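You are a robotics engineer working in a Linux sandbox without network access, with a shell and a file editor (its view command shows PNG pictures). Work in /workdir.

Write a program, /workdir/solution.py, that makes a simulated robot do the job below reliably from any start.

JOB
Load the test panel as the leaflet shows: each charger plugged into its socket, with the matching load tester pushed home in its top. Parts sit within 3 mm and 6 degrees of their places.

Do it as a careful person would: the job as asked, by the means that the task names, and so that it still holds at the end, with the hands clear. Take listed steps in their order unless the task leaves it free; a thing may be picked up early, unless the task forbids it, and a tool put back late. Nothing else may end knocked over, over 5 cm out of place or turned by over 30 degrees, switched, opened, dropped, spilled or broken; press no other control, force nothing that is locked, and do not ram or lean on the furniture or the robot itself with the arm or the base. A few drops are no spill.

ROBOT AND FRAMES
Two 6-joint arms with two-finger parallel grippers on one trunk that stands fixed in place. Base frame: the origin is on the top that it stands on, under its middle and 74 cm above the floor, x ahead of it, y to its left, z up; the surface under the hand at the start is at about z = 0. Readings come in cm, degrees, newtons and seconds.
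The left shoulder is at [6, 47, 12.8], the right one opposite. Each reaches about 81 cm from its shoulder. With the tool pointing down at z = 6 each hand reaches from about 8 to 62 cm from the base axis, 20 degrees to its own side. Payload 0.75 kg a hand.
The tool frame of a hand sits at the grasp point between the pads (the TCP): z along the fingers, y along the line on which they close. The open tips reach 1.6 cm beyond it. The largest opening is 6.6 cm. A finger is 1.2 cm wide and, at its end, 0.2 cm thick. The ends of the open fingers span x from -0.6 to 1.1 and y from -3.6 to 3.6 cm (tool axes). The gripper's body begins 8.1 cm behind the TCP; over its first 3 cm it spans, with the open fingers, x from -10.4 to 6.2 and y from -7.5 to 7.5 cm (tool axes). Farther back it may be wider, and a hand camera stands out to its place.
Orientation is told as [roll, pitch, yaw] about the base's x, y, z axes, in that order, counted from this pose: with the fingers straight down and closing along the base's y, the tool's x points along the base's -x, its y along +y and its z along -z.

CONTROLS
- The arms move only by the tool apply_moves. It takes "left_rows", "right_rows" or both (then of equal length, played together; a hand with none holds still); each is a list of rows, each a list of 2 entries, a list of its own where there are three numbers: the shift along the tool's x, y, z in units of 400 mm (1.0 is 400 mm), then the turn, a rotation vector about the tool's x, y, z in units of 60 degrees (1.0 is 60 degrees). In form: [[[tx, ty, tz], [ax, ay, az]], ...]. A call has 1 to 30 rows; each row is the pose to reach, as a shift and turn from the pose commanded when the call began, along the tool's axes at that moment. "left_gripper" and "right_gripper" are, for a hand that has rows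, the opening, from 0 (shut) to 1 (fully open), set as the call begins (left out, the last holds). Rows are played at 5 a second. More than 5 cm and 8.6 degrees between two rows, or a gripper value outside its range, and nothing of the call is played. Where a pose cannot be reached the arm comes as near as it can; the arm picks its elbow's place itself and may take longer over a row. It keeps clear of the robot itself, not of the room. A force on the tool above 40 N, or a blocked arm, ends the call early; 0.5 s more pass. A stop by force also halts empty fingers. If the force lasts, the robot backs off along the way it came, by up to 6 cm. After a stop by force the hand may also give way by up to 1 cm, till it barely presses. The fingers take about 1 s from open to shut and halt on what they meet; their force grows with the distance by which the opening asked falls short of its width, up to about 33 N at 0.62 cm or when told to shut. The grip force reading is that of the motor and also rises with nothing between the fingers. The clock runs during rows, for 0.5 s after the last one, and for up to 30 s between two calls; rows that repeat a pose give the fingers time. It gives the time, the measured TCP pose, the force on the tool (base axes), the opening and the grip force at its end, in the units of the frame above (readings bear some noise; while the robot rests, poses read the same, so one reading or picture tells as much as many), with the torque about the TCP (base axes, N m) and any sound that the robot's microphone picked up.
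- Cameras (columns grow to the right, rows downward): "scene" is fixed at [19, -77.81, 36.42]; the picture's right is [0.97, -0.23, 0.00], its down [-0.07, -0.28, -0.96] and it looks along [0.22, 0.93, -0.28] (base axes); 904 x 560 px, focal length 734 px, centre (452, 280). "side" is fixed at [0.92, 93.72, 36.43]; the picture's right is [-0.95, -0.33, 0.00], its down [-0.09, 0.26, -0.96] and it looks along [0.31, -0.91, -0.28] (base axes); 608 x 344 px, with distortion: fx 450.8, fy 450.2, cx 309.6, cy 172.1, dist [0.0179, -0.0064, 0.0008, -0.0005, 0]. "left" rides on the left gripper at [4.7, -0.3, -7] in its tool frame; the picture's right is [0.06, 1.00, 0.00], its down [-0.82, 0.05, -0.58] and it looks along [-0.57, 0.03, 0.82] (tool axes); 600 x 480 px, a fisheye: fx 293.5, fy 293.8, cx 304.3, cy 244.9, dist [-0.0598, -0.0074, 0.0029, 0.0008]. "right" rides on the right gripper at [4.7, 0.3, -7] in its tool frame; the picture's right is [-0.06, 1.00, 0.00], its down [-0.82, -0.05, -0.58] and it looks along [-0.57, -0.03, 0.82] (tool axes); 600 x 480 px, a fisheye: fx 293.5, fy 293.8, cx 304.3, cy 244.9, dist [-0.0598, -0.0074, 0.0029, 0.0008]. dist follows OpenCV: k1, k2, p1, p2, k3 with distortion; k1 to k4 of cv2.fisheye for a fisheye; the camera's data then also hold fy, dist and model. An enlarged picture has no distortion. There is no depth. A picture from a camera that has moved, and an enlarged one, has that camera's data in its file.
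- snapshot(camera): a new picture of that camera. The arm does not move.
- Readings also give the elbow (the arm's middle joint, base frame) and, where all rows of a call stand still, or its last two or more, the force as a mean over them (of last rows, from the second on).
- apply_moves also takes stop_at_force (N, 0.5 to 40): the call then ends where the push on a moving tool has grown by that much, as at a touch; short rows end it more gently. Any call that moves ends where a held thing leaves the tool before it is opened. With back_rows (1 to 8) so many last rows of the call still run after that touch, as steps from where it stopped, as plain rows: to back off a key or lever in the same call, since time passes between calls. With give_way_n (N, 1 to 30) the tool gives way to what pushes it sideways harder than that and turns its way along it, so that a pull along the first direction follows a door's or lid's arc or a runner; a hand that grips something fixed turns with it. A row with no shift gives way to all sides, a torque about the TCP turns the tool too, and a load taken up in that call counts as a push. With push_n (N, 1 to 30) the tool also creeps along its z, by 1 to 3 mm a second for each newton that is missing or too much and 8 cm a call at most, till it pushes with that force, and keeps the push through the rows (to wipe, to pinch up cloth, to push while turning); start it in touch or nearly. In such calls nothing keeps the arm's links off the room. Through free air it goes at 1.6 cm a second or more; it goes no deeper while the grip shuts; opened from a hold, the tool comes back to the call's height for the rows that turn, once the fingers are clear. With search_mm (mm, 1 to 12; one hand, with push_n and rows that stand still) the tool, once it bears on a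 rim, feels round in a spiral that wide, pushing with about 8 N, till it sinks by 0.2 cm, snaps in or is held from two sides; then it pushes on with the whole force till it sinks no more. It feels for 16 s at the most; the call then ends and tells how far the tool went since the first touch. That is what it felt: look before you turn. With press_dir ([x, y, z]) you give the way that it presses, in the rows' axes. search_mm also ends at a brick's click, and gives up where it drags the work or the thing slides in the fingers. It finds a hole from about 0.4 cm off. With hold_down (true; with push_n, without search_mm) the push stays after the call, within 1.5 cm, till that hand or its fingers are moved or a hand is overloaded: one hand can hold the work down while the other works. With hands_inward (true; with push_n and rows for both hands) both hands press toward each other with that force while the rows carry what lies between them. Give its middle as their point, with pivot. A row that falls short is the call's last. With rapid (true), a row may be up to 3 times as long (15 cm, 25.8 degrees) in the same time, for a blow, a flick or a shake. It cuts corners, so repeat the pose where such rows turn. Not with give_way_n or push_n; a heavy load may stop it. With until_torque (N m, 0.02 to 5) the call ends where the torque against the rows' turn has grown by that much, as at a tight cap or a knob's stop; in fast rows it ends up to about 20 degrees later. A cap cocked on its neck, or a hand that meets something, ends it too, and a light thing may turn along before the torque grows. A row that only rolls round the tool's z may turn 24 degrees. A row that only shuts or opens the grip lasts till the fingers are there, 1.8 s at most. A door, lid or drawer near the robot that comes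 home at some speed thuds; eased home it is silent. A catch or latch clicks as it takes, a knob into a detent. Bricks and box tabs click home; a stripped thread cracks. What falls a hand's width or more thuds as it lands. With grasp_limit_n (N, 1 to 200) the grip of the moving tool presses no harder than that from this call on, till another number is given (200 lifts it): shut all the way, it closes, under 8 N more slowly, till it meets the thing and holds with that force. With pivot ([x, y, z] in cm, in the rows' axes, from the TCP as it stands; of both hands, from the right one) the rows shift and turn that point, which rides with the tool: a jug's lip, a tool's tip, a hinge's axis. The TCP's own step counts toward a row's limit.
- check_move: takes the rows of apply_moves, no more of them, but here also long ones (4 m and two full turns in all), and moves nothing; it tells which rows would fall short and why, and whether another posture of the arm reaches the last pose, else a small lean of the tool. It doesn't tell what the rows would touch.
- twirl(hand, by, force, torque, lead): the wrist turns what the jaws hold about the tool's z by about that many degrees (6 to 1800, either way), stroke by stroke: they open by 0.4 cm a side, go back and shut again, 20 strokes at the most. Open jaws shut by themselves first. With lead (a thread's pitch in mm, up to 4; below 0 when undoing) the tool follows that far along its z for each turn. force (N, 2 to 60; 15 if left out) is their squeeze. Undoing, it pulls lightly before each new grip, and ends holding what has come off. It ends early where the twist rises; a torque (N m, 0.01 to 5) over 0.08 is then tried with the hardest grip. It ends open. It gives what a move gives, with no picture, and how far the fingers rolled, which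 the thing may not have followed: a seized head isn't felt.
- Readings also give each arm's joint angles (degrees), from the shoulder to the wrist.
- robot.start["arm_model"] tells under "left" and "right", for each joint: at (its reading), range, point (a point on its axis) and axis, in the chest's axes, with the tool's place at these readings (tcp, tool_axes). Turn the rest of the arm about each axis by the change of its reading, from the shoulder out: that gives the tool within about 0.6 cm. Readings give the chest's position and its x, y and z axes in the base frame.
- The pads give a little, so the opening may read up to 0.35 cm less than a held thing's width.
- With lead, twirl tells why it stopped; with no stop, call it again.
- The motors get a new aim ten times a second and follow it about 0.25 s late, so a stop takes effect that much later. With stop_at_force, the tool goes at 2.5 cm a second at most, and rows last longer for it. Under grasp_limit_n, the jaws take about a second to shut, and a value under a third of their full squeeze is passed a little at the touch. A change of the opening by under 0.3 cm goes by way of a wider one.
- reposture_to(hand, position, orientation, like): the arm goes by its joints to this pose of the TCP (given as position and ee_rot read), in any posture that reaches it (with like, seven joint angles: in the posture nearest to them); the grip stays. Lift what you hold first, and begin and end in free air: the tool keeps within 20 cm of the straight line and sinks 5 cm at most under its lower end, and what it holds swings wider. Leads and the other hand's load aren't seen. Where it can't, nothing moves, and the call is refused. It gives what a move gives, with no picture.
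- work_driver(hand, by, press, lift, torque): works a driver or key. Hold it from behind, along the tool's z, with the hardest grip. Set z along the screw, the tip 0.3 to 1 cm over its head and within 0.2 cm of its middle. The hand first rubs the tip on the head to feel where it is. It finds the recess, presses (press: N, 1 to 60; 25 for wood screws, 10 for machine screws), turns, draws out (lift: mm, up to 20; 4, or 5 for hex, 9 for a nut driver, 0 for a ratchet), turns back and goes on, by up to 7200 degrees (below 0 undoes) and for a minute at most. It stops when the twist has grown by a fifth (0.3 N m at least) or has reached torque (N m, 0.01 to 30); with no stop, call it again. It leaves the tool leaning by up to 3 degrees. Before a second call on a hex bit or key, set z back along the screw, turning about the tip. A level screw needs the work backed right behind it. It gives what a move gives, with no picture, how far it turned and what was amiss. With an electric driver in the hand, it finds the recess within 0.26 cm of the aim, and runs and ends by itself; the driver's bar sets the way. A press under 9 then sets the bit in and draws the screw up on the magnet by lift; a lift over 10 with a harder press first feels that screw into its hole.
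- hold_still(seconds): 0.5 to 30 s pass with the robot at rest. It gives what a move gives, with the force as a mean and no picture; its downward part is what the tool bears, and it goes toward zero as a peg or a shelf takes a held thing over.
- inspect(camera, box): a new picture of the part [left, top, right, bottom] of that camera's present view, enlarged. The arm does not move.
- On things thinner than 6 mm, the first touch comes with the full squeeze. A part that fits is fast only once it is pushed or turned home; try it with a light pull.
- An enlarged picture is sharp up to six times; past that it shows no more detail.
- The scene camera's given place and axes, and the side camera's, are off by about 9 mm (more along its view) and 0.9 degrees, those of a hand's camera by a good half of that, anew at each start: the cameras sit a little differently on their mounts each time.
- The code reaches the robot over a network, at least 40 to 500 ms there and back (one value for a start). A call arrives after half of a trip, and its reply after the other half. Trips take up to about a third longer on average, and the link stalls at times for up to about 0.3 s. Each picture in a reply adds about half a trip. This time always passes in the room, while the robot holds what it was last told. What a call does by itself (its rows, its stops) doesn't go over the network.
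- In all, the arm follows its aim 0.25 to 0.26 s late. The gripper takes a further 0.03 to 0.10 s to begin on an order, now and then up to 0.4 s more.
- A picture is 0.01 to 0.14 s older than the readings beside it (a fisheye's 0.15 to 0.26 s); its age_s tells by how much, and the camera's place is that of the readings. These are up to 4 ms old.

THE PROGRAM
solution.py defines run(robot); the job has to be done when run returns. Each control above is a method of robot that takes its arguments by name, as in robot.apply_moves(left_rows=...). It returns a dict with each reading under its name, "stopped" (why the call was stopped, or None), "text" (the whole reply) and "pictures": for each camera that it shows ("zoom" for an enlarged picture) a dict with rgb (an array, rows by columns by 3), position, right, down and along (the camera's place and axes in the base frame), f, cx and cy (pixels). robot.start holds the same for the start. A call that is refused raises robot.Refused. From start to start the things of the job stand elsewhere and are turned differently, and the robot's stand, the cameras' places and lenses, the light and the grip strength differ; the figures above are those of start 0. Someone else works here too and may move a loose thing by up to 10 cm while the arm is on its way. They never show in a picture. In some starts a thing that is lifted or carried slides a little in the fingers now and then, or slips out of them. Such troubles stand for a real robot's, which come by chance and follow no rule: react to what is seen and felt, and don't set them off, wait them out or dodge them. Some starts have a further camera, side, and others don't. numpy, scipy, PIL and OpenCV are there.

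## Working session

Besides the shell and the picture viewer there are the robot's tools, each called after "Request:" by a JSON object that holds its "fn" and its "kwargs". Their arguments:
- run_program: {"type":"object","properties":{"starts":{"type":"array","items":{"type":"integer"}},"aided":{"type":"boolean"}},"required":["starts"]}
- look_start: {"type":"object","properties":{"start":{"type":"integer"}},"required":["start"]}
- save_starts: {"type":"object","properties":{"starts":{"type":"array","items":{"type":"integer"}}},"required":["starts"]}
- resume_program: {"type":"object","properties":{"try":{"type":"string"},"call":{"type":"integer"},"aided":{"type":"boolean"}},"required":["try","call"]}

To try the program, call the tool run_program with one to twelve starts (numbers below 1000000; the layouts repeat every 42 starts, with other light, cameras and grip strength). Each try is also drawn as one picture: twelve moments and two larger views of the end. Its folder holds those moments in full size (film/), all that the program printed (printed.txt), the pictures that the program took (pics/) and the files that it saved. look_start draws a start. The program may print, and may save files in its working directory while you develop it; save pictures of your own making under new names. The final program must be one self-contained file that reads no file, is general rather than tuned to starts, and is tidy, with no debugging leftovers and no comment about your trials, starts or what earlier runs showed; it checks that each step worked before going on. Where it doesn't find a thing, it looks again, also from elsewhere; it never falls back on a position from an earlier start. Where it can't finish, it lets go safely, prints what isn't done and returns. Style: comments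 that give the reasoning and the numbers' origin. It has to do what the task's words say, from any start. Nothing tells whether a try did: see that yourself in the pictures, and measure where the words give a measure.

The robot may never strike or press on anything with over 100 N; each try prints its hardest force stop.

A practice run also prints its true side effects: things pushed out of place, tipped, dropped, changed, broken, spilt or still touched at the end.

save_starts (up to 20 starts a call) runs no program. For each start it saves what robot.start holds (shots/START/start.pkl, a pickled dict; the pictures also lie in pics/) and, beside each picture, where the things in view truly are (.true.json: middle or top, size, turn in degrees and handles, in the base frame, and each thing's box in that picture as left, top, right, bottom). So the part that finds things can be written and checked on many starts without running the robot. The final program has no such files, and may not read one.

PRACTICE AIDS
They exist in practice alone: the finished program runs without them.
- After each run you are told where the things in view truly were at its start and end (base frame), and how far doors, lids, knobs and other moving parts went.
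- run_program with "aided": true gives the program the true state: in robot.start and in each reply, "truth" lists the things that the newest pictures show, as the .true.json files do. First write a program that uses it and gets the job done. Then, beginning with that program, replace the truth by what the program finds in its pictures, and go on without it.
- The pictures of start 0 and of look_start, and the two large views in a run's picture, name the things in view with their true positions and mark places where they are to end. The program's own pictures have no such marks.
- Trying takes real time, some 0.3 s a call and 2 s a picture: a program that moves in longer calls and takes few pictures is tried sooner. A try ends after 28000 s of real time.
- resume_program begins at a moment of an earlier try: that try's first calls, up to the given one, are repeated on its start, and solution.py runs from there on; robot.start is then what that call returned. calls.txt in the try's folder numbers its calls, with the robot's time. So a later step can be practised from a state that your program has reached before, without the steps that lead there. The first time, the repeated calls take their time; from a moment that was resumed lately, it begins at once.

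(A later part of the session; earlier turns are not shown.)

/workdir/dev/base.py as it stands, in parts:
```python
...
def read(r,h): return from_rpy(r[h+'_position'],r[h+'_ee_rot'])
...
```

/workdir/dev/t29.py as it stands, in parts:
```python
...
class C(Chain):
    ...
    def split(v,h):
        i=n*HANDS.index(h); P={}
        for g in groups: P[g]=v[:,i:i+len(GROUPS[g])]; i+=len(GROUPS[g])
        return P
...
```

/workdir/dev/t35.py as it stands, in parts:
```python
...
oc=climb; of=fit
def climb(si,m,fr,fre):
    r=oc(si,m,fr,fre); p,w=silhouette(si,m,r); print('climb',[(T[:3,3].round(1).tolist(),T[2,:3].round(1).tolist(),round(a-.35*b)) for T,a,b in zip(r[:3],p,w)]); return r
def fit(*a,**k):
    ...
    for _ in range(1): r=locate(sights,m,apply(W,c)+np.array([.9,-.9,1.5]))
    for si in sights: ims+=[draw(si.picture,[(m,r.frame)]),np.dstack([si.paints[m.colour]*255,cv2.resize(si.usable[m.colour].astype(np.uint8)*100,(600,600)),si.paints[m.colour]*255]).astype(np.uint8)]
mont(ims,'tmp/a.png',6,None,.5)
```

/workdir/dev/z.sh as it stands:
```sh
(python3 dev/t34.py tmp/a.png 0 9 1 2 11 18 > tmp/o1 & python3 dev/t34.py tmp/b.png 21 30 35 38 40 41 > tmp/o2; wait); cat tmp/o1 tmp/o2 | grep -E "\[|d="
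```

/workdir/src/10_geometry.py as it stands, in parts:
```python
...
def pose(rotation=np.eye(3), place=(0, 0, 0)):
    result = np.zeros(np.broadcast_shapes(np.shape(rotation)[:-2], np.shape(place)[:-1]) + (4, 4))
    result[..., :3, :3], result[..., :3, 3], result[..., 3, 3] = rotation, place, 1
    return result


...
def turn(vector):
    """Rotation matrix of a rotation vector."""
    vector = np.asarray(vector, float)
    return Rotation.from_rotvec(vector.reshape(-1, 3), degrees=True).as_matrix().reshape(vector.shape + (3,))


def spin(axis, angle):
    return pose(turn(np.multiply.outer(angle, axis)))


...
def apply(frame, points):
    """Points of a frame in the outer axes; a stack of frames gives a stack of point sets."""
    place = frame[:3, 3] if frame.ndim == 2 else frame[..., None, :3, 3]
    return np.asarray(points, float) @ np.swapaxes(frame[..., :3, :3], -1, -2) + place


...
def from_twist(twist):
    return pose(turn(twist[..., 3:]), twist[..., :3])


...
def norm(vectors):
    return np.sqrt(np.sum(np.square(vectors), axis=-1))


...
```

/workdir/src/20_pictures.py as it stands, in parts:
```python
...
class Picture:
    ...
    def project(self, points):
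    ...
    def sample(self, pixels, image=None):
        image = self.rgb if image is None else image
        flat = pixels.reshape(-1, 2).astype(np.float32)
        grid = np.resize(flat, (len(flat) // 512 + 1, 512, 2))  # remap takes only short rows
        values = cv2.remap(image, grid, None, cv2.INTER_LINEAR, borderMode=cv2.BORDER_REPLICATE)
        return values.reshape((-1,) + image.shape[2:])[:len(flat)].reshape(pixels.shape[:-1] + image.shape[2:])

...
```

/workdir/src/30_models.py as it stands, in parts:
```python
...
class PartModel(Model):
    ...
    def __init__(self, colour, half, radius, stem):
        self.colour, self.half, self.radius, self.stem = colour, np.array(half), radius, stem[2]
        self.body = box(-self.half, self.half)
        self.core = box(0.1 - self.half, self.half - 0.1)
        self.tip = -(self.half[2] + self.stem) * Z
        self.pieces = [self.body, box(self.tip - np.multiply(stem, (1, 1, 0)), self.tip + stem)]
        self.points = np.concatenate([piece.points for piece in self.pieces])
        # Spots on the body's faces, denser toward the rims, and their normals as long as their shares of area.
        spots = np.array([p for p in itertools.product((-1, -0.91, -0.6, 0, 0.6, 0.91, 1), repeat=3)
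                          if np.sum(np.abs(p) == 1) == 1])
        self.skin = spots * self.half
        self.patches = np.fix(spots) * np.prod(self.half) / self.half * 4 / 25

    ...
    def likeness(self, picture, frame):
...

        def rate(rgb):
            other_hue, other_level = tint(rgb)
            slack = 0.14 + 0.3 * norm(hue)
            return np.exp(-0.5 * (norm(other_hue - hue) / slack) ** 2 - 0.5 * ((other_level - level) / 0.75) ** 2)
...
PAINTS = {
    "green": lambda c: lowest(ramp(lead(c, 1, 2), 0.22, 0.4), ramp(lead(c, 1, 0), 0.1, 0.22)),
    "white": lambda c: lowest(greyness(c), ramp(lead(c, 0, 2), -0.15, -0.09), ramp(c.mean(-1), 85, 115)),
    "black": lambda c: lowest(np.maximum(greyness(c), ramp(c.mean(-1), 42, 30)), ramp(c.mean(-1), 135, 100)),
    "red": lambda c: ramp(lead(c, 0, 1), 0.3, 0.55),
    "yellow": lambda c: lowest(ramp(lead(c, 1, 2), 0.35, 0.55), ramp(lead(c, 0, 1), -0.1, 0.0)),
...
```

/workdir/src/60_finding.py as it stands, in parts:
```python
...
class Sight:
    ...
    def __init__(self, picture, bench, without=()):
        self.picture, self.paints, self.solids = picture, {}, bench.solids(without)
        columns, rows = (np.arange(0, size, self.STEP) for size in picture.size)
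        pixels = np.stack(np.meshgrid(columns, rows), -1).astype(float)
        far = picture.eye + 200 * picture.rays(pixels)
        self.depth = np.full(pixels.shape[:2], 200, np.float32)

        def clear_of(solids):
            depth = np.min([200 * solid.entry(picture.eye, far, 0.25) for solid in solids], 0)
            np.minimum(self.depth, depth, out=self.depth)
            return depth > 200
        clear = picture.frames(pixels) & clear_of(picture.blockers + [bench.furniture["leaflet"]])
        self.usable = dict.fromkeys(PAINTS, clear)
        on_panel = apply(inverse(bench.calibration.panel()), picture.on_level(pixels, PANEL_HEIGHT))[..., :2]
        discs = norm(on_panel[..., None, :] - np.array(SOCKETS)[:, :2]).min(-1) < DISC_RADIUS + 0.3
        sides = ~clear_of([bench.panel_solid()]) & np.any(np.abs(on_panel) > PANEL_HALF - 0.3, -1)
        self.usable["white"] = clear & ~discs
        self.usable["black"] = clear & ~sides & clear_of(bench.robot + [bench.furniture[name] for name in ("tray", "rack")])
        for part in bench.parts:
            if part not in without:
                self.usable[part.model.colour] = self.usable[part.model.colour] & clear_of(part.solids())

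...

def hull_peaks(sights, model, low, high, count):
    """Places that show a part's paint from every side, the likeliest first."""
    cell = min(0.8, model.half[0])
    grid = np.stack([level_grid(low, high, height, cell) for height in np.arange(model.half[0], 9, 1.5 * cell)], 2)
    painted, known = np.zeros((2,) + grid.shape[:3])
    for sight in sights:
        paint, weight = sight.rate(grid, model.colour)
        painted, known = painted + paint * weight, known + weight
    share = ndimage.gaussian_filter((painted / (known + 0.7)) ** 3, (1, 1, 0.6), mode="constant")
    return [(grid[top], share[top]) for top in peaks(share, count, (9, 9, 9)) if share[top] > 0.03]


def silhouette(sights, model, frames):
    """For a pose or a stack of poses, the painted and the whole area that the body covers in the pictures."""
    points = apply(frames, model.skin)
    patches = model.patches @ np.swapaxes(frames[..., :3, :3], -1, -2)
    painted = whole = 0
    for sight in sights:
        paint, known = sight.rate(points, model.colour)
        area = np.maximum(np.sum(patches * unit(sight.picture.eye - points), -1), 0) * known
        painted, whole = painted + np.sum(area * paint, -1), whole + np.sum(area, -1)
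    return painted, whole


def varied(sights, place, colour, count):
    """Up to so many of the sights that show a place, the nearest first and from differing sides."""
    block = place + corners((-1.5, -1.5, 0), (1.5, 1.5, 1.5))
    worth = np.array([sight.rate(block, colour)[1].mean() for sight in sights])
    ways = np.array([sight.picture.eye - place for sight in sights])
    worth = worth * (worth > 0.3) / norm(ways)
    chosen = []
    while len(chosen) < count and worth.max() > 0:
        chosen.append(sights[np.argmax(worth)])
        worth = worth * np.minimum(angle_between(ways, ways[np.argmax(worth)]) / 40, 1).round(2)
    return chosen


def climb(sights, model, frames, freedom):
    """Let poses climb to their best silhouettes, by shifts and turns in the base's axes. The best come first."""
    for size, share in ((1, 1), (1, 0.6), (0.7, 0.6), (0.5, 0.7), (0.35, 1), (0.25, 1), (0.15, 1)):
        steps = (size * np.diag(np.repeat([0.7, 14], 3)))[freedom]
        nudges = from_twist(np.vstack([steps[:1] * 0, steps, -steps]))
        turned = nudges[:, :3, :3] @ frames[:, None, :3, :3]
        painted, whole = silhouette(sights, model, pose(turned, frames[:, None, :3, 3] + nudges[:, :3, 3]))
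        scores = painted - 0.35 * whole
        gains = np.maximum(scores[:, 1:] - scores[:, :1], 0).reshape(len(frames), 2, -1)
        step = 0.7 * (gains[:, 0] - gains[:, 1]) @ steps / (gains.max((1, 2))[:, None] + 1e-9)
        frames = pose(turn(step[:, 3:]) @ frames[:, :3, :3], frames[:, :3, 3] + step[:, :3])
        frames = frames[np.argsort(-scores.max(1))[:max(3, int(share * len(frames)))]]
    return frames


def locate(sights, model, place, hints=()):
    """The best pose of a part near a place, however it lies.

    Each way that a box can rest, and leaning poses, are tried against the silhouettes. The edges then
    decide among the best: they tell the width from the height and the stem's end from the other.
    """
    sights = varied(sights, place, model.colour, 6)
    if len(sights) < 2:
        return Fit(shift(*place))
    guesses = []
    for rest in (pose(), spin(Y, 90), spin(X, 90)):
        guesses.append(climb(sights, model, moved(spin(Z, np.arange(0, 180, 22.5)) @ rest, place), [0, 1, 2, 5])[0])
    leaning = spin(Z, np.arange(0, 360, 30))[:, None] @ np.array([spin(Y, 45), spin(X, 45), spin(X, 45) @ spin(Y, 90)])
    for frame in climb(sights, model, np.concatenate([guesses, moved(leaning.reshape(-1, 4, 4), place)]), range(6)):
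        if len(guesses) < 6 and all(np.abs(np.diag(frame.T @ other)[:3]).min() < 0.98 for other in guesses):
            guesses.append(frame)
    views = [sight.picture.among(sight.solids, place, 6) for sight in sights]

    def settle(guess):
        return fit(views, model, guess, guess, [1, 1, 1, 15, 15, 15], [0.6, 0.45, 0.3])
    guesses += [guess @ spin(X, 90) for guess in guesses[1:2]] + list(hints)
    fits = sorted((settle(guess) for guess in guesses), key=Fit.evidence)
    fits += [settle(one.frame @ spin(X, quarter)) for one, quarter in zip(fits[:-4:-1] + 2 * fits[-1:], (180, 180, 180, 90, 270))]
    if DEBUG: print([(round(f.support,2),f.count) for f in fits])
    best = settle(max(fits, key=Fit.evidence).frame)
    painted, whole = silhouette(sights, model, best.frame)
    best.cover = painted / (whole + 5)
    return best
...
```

View /workdir/tmp/a.png

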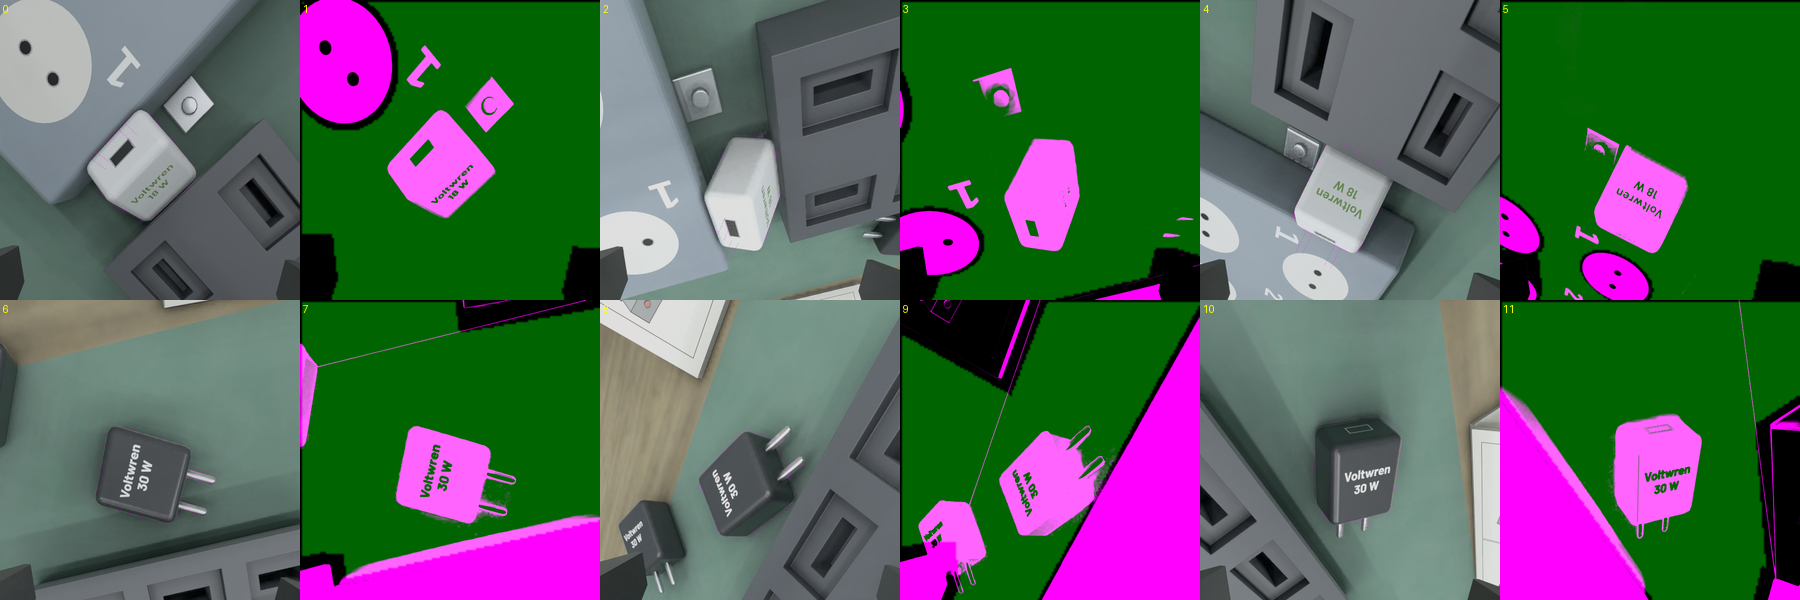

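```bash
cd /workdir; python3 - <<'E'
s=open('src/30_models.py').read()
s=s.replace("itertools.product((-1, -0.91, -0.6, 0, 0.6, 0.91, 1), repeat=3)","itertools.product((-1, -0.78, -0.39, 0, 0.39, 0.78, 1), repeat=3)")
s=s.replace("# Spots on the body's faces, denser toward the rims, and their normals as long as their shares of area.","# Patches of the body's faces: their middles, and their normals as long as their areas.")
open('src/30_models.py','w').write(s)
s=open('src/60_finding.py').read()
a=s.index('    def rate('); b=s.index('def hull_peaks')
s=s[:a]+'''    def rate(self, points, colour, blur=0.1):
        """How far the picture tells of each point, and how much of that shows the paint; the blur is in cm."""
        picture = self.picture
        pixels, distances = picture.project(points), norm(points - picture.eye)
        blur = max(round(blur * picture.focal[0] / distances.mean()), 0.7)
        if colour not in self.maps:
            usable = cv2.warpAffine(self.usable[colour].astype(np.float32), self.STEP * np.eye(2, 3), picture.size)
            self.maps[colour] = np.dstack([usable * PAINTS[colour](picture.rgb), usable]).astype(np.float32)
        if (colour, blur) not in self.maps:
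            self.maps[colour, blur] = cv2.GaussianBlur(self.maps[colour], (0, 0), blur)
        in_front = picture.sample(pixels / self.STEP, self.depth) > distances - 0.5
        return np.moveaxis(picture.sample(pixels, self.maps[colour, blur]), -1, 0) * in_front


'''+s[b:]
s=s.replace("self.picture, self.paints, self.solids","self.picture, self.maps, self.solids")
s=s.replace('''    painted, known = np.zeros((2,) + grid.shape[:3])
    for sight in sights:
        paint, weight = sight.rate(grid, model.colour)
        painted, known = painted + paint * weight, known + weight
''','''    painted, known = sum(sight.rate(grid, model.colour) for sight in sights)
''')
a=s.index('def silhouette('); b=s.index('def varied')
s=s[:a]+'''def silhouette(sights, model, frames, place):
    """For a pose or a stack of poses, the painted and the whole area that the body covers in the pictures."""
    points = apply(frames, model.skin)
    patches = model.patches @ np.swapaxes(frames[..., :3, :3], -1, -2)
    total = 0
    for sight in sights:
        ways = (sight.picture.eye - points) / norm(sight.picture.eye - place)
        area = np.maximum(np.sum(patches * ways, -1), 0) / norm(ways) ** 3
        total = total + np.sum(area * sight.rate(points, model.colour, 0.14 * model.half[1]), -1)
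    return total


'''+s[b:]
a=s.index('def climb('); b=s.index('def locate(')
s=s[:a]+'''def climb(sights, model, frames, freedom):
    """Let poses climb to their best silhouettes, by shifts and turns in the base's axes. The best come first."""
    place = frames[0, :3, 3]
    for size, share in ((1, 1), (1, 1), (0.7, 0.6), (0.6, 0.6), (0.5, 0.7), (0.4, 1), (0.3, 1)):
        steps = (size * np.diag(np.repeat([0.6, 16], 3)))[freedom]
        nudges = from_twist(np.vstack([steps[:1] * 0, steps, -steps]))
        tried = pose(nudges[:, :3, :3] @ frames[:, None, :3, :3], frames[:, None, :3, 3] + nudges[:, :3, 3])
        painted, whole = silhouette(sights, model, tried, place)
        scores = painted - 0.4 * whole
        up, down = np.split(scores[:, 1:] - scores[:, :1], 2, 1)
        step = 0.8 * np.clip((up - down) / np.maximum(-2 * (up + down), 1e-3), -1, 1) @ steps  # a parabola's top
        frames = pose(turn(step[:, 3:]) @ frames[:, :3, :3], frames[:, :3, 3] + step[:, :3])
        frames = frames[np.argsort(-scores.max(1))[:max(3, int(share * len(frames)))]]
    return frames


'''+s[b:]
s=s.replace("silhouette(sights, model, best.frame)","silhouette(sights, model, best.frame, place)")
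s=s.replace('''    fits += [settle(one.frame @ spin(X, quarter)) for one, quarter in zip(fits[:-4:-1] + 2 * fits[-1:], (180, 180, 180, 90, 270))]
''','''    fits += [settle(one.frame @ spin(X, 180)) for one in fits[-3:]]
    best = max(fits, key=Fit.evidence)
    fits = [settle(best.frame @ spin(X, quarter)) for quarter in range(0, 360, 90)]
''')
open('src/60_finding.py','w').write(s)
E
sed -i 's/silhouette(si,m,r)/silhouette(si,m,r,r[0,:3,3])/; s/si.paints\[m.colour\]/si.maps[m.colour][...,0]/g' dev/t35.py; python3 dev/t35.py 1 1 4 | grep climb; time sh dev/z.sh
```

```text
climb [([37.0, 11.1, 3.9], [0.0, 0.0, 1.0], 31), ([37.0, 11.1, 3.9], [0.0, 0.0, 1.0], 31), ([37.0, 11.1, 3.9], [0.0, 0.0, 1.0], 31)]
climb [([37.1, 11.1, 3.9], [-1.0, 0.0, 0.0], 35), ([37.1, 11.1, 3.9], [-1.0, 0.0, 0.0], 35), ([37.1, 11.1, 3.9], [-1.0, 0.0, 0.0], 35)]
climb [([37.0, 11.1, 3.8], [0.0, 1.0, 0.0], 31), ([37.0, 11.1, 3.8], [0.0, 1.0, 0.0], 31), ([37.0, 11.1, 3.8], [0.0, 1.0, 0.0], 31)]
climb [([37.2, 10.9, 3.8], [-1.0, 0.1, -0.0], 35), ([37.2, 10.9, 3.5], [-1.0, 0.1, 0.3], 35), ([37.3, 10.9, 3.7], [-1.0, -0.2, 0.1], 35)]
climb [([48.3, 24.6, 1.3], [0.0, 0.0, 1.0], 33), ([48.1, 24.5, 1.1], [0.0, 0.0, 1.0], 31), ([48.1, 24.5, 1.1], [0.0, 0.0, 1.0], 31)]
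climb [([48.3, 24.6, 1.4], [-1.0, 0.0, 0.0], 42), ([48.3, 24.6, 1.4], [-1.0, 0.0, 0.0], 42), ([48.3, 24.6, 1.3], [-1.0, 0.0, 0.0], 39)]
climb [([48.2, 24.5, 1.5], [0.0, 1.0, 0.0], 34), ([48.2, 24.5, 1.5], [0.0, 1.0, 0.0], 34), ([48.2, 24.4, 1.0], [0.0, 1.0, 0.0], 30)]
climb [([48.3, 24.5, 1.4], [-1.0, -0.0, -0.1], 42), ([48.4, 24.5, 1.3], [-1.0, 0.1, 0.2], 42), ([48.3, 24.4, 1.3], [-1.0, -0.1, 0.3], 41)]
0 bl 0.65/0.83 0.62/0.78 0.66/0.80 0.67/0.79  ['0.2,7']
0 bl 0.58/0.82 0.55/0.80 0.53/0.80 0.55/0.79  ['0.1,180', '0.4,171', '0.0,179']
9 bl 0.62/0.82 0.65/0.80 0.62/0.80 0.62/0.78  ['0.3,10']
11 gr 0.70/0.81 0.74/0.79 0.72/0.78 0.70/0.77  ['0.2,14']
21 bl 0.67/0.83 0.66/0.80 0.72/0.81 0.69/0.80  ['0.3,1']
30 gr 0.78/0.81 0.77/0.79 0.79/0.79 0.77/0.77  ['0.2,7']
30 bl 0.73/0.82 0.75/0.77 0.74/0.82 0.70/0.76  ['0.3,14']
35 bl 0.68/0.81 0.69/0.78 0.70/0.79 0.69/0.76 d=0.43 dyaw=1 tilt=89/90 
40 bl 0.63/0.83 0.68/0.81 0.63/0.81 0.62/0.80  ['0.1,5']
41 bl 0.60/0.80 0.66/0.78 0.60/0.81 0.57/0.76  ['0.1,6']
real	3m44.603s
user	6m56.619s
sys	0m10.957s
```

```bash
cd /workdir; ls; ls src dev; wc -l src/*.py; cat src/10_geometry.py
```

```text
dev
pics
runs
shots
solution.py
src
start0
survey.py
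survey2.py
tmp
dev:
__pycache__
base.py
cache.py
cam.py
exp.py
harness.py
kin.pkl
kin.py
load.py
mkcache.py
mont.py
t1.py
t10.py
t11.py
t12.py
t13.py
t14.py
t15.py
t16.py
t17.py
t18.py
t19.py
t2.py
t20.py
t21.py
t22.py
t23.py
t24.py
t25.py
t26.py
t27.py
t28.py
t29.py
t3.py
t30.py
t31.py
t32.py
t33.py
t34.py
t35.py
t4.py
t5.py
t6.py
t7.py
t8.py
t9.py
z.sh

src:
10_geometry.py
20_pictures.py
30_models.py
40_arms.py
50_motion.py
60_finding.py
70_looking.py
  155 src/10_geometry.py
  236 src/20_pictures.py
  208 src/30_models.py
  137 src/40_arms.py
  321 src/50_motion.py
  192 src/60_finding.py
  104 src/70_looking.py
 1353 total
import copy
import itertools

import cv2
import numpy as np
from scipy import ndimage
from scipy.sparse.csgraph import dijkstra
from scipy.spatial import ConvexHull
from scipy.spatial.transform import Rotation

# ---------------------------------------------------------------- geometry
# Lengths are in cm and angles in degrees. A pose is a 4 x 4 matrix; most helpers also take stacks.

X, Y, Z = np.eye(3)
HANDS = ("left", "right")


def pose(rotation=np.eye(3), place=(0, 0, 0)):
    result = np.zeros(np.broadcast_shapes(np.shape(rotation)[:-2], np.shape(place)[:-1]) + (4, 4))
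    result[..., :3, :3], result[..., :3, 3], result[..., 3, 3] = rotation, place, 1
    return result


def shift(x, y, z):
    return pose(place=(x, y, z))


def turn(vector):
    """Rotation matrix of a rotation vector."""
    vector = np.asarray(vector, float)
    return Rotation.from_rotvec(vector.reshape(-1, 3), degrees=True).as_matrix().reshape(vector.shape + (3,))


def spin(axis, angle):
    return pose(turn(np.multiply.outer(angle, axis)))


def inverse(frame):
    back = np.swapaxes(frame[..., :3, :3], -1, -2)
    return pose(back, -(back @ frame[..., :3, 3:])[..., 0])


def apply(frame, points):
    """Points of a frame in the outer axes; a stack of frames gives a stack of point sets."""
    place = frame[:3, 3] if frame.ndim == 2 else frame[..., None, :3, 3]
    return np.asarray(points, float) @ np.swapaxes(frame[..., :3, :3], -1, -2) + place


def moved(frame, by):
    """The pose shifted along the outer axes."""
    return pose(place=by) @ frame


def from_twist(twist):
    return pose(turn(twist[..., 3:]), twist[..., :3])


def to_twist(frame):
    return np.concatenate([frame[..., :3, 3], Rotation.from_matrix(frame[..., :3, :3]).as_rotvec(degrees=True)], -1)


def apart(a, b):
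    """Distance and angle between two poses."""
    cosine = (np.sum(a[..., :3, :3] * b[..., :3, :3], (-1, -2)) - 1) / 2
    return norm(a[..., :3, 3] - b[..., :3, 3]), np.degrees(np.arccos(np.clip(cosine, -1, 1)))


def between(a, b, share):
    return a @ from_twist(np.multiply.outer(share, to_twist(inverse(a) @ b)))


def norm(vectors):
    return np.sqrt(np.sum(np.square(vectors), axis=-1))


def unit(vectors):
    return vectors / (norm(vectors)[..., None] + 1e-12)


def angle_between(a, b):
    return np.degrees(np.arccos(np.clip(np.sum(unit(a) * unit(b), -1), -1, 1)))


def heading(vector):
    return np.degrees(np.arctan2(vector[1], vector[0]))


def axes_from(z, y):
    """Rotation whose z is given and whose y lies as near to the given one as it can."""
    z = unit(np.asarray(z, float))
    x = unit(np.cross(y, z))
    return np.stack([x, np.cross(z, x), z], -1)


def corners(low, high):
    return np.array(list(itertools.product(*zip(low, high))), float)


class Solid:
    """A convex body, kept as its corners and the planes of its faces."""

    def __init__(self, points, planes=None):
        self.points = np.asarray(points, float)
        if planes is None:
            planes = np.unique(ConvexHull(self.points).equations.round(5), axis=0)
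        self.planes = planes
        self.low, self.high = self.points.min(0), self.points.max(0)

    def at(self, frame):
        return Solid(apply(frame, self.points), self.planes @ inverse(frame))

    def clearance(self, points):
        """How far each point lies outside; it errs on the low side near edges."""
        faces = (points @ self.planes[:, :3].T + self.planes[:, 3]).max(-1)
        return np.maximum(faces, norm(np.maximum(np.maximum(self.low - points, points - self.high), 0)) - 1e-9,
                          where=faces > 0, out=faces)

    def entry(self, eye, points, margin=0.0):
        """The share of the way from the eye to each point at which it meets the body, grown by the margin."""
        start = self.planes[:, :3] @ eye + self.planes[:, 3] - margin
        slope = (points - eye) @ self.planes[:, :3].T
        crossing = -start / np.where(np.abs(slope) < 1e-9, 1e-9, slope)
        enter = np.maximum(np.where(slope <= -1e-9, crossing, 0).max(-1), 0)
        return np.where(enter < np.where(slope > -1e-9, crossing, np.inf).min(-1), enter, np.inf)

    def hides(self, eye, points, margin=0.0):
        return self.entry(eye, points, margin) < 1


def box(low, high):
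    return Solid(corners(low, high))


def column(middle, radius, height):
    """An upright eight-sided prism round a cylinder that stands on the bench."""
    ring = spin(Z, np.arange(0, 360, 45))[:, :3, 0] * radius * 1.08 + np.r_[middle, 0]
    return Solid(np.concatenate([ring, ring + height * Z]))


def bar(a, b, radius):
    frame = pose(axes_from(b - a, (0.3, 0.9, 0.1)), a)
    return box((-radius, -radius, -radius), (radius, radius, norm(b - a) + radius)).at(frame)


def least_clearance(points, solids, limit):
    """For each of a stack of point sets, its distance from the nearest solid, up to the limit."""
    least = np.full(len(points), float(limit))
    low, high = points.min(1) - limit, points.max(1) + limit
    for solid in solids:
        sets = np.flatnonzero(np.all((low < solid.high) & (high > solid.low), -1))
        if len(sets):
            some = points[sets]
            rows, columns = np.nonzero(np.all((some > solid.low - limit) & (some < solid.high + limit), -1))
            np.minimum.at(least, sets[rows], solid.clearance(some[rows, columns]))
    return least
```

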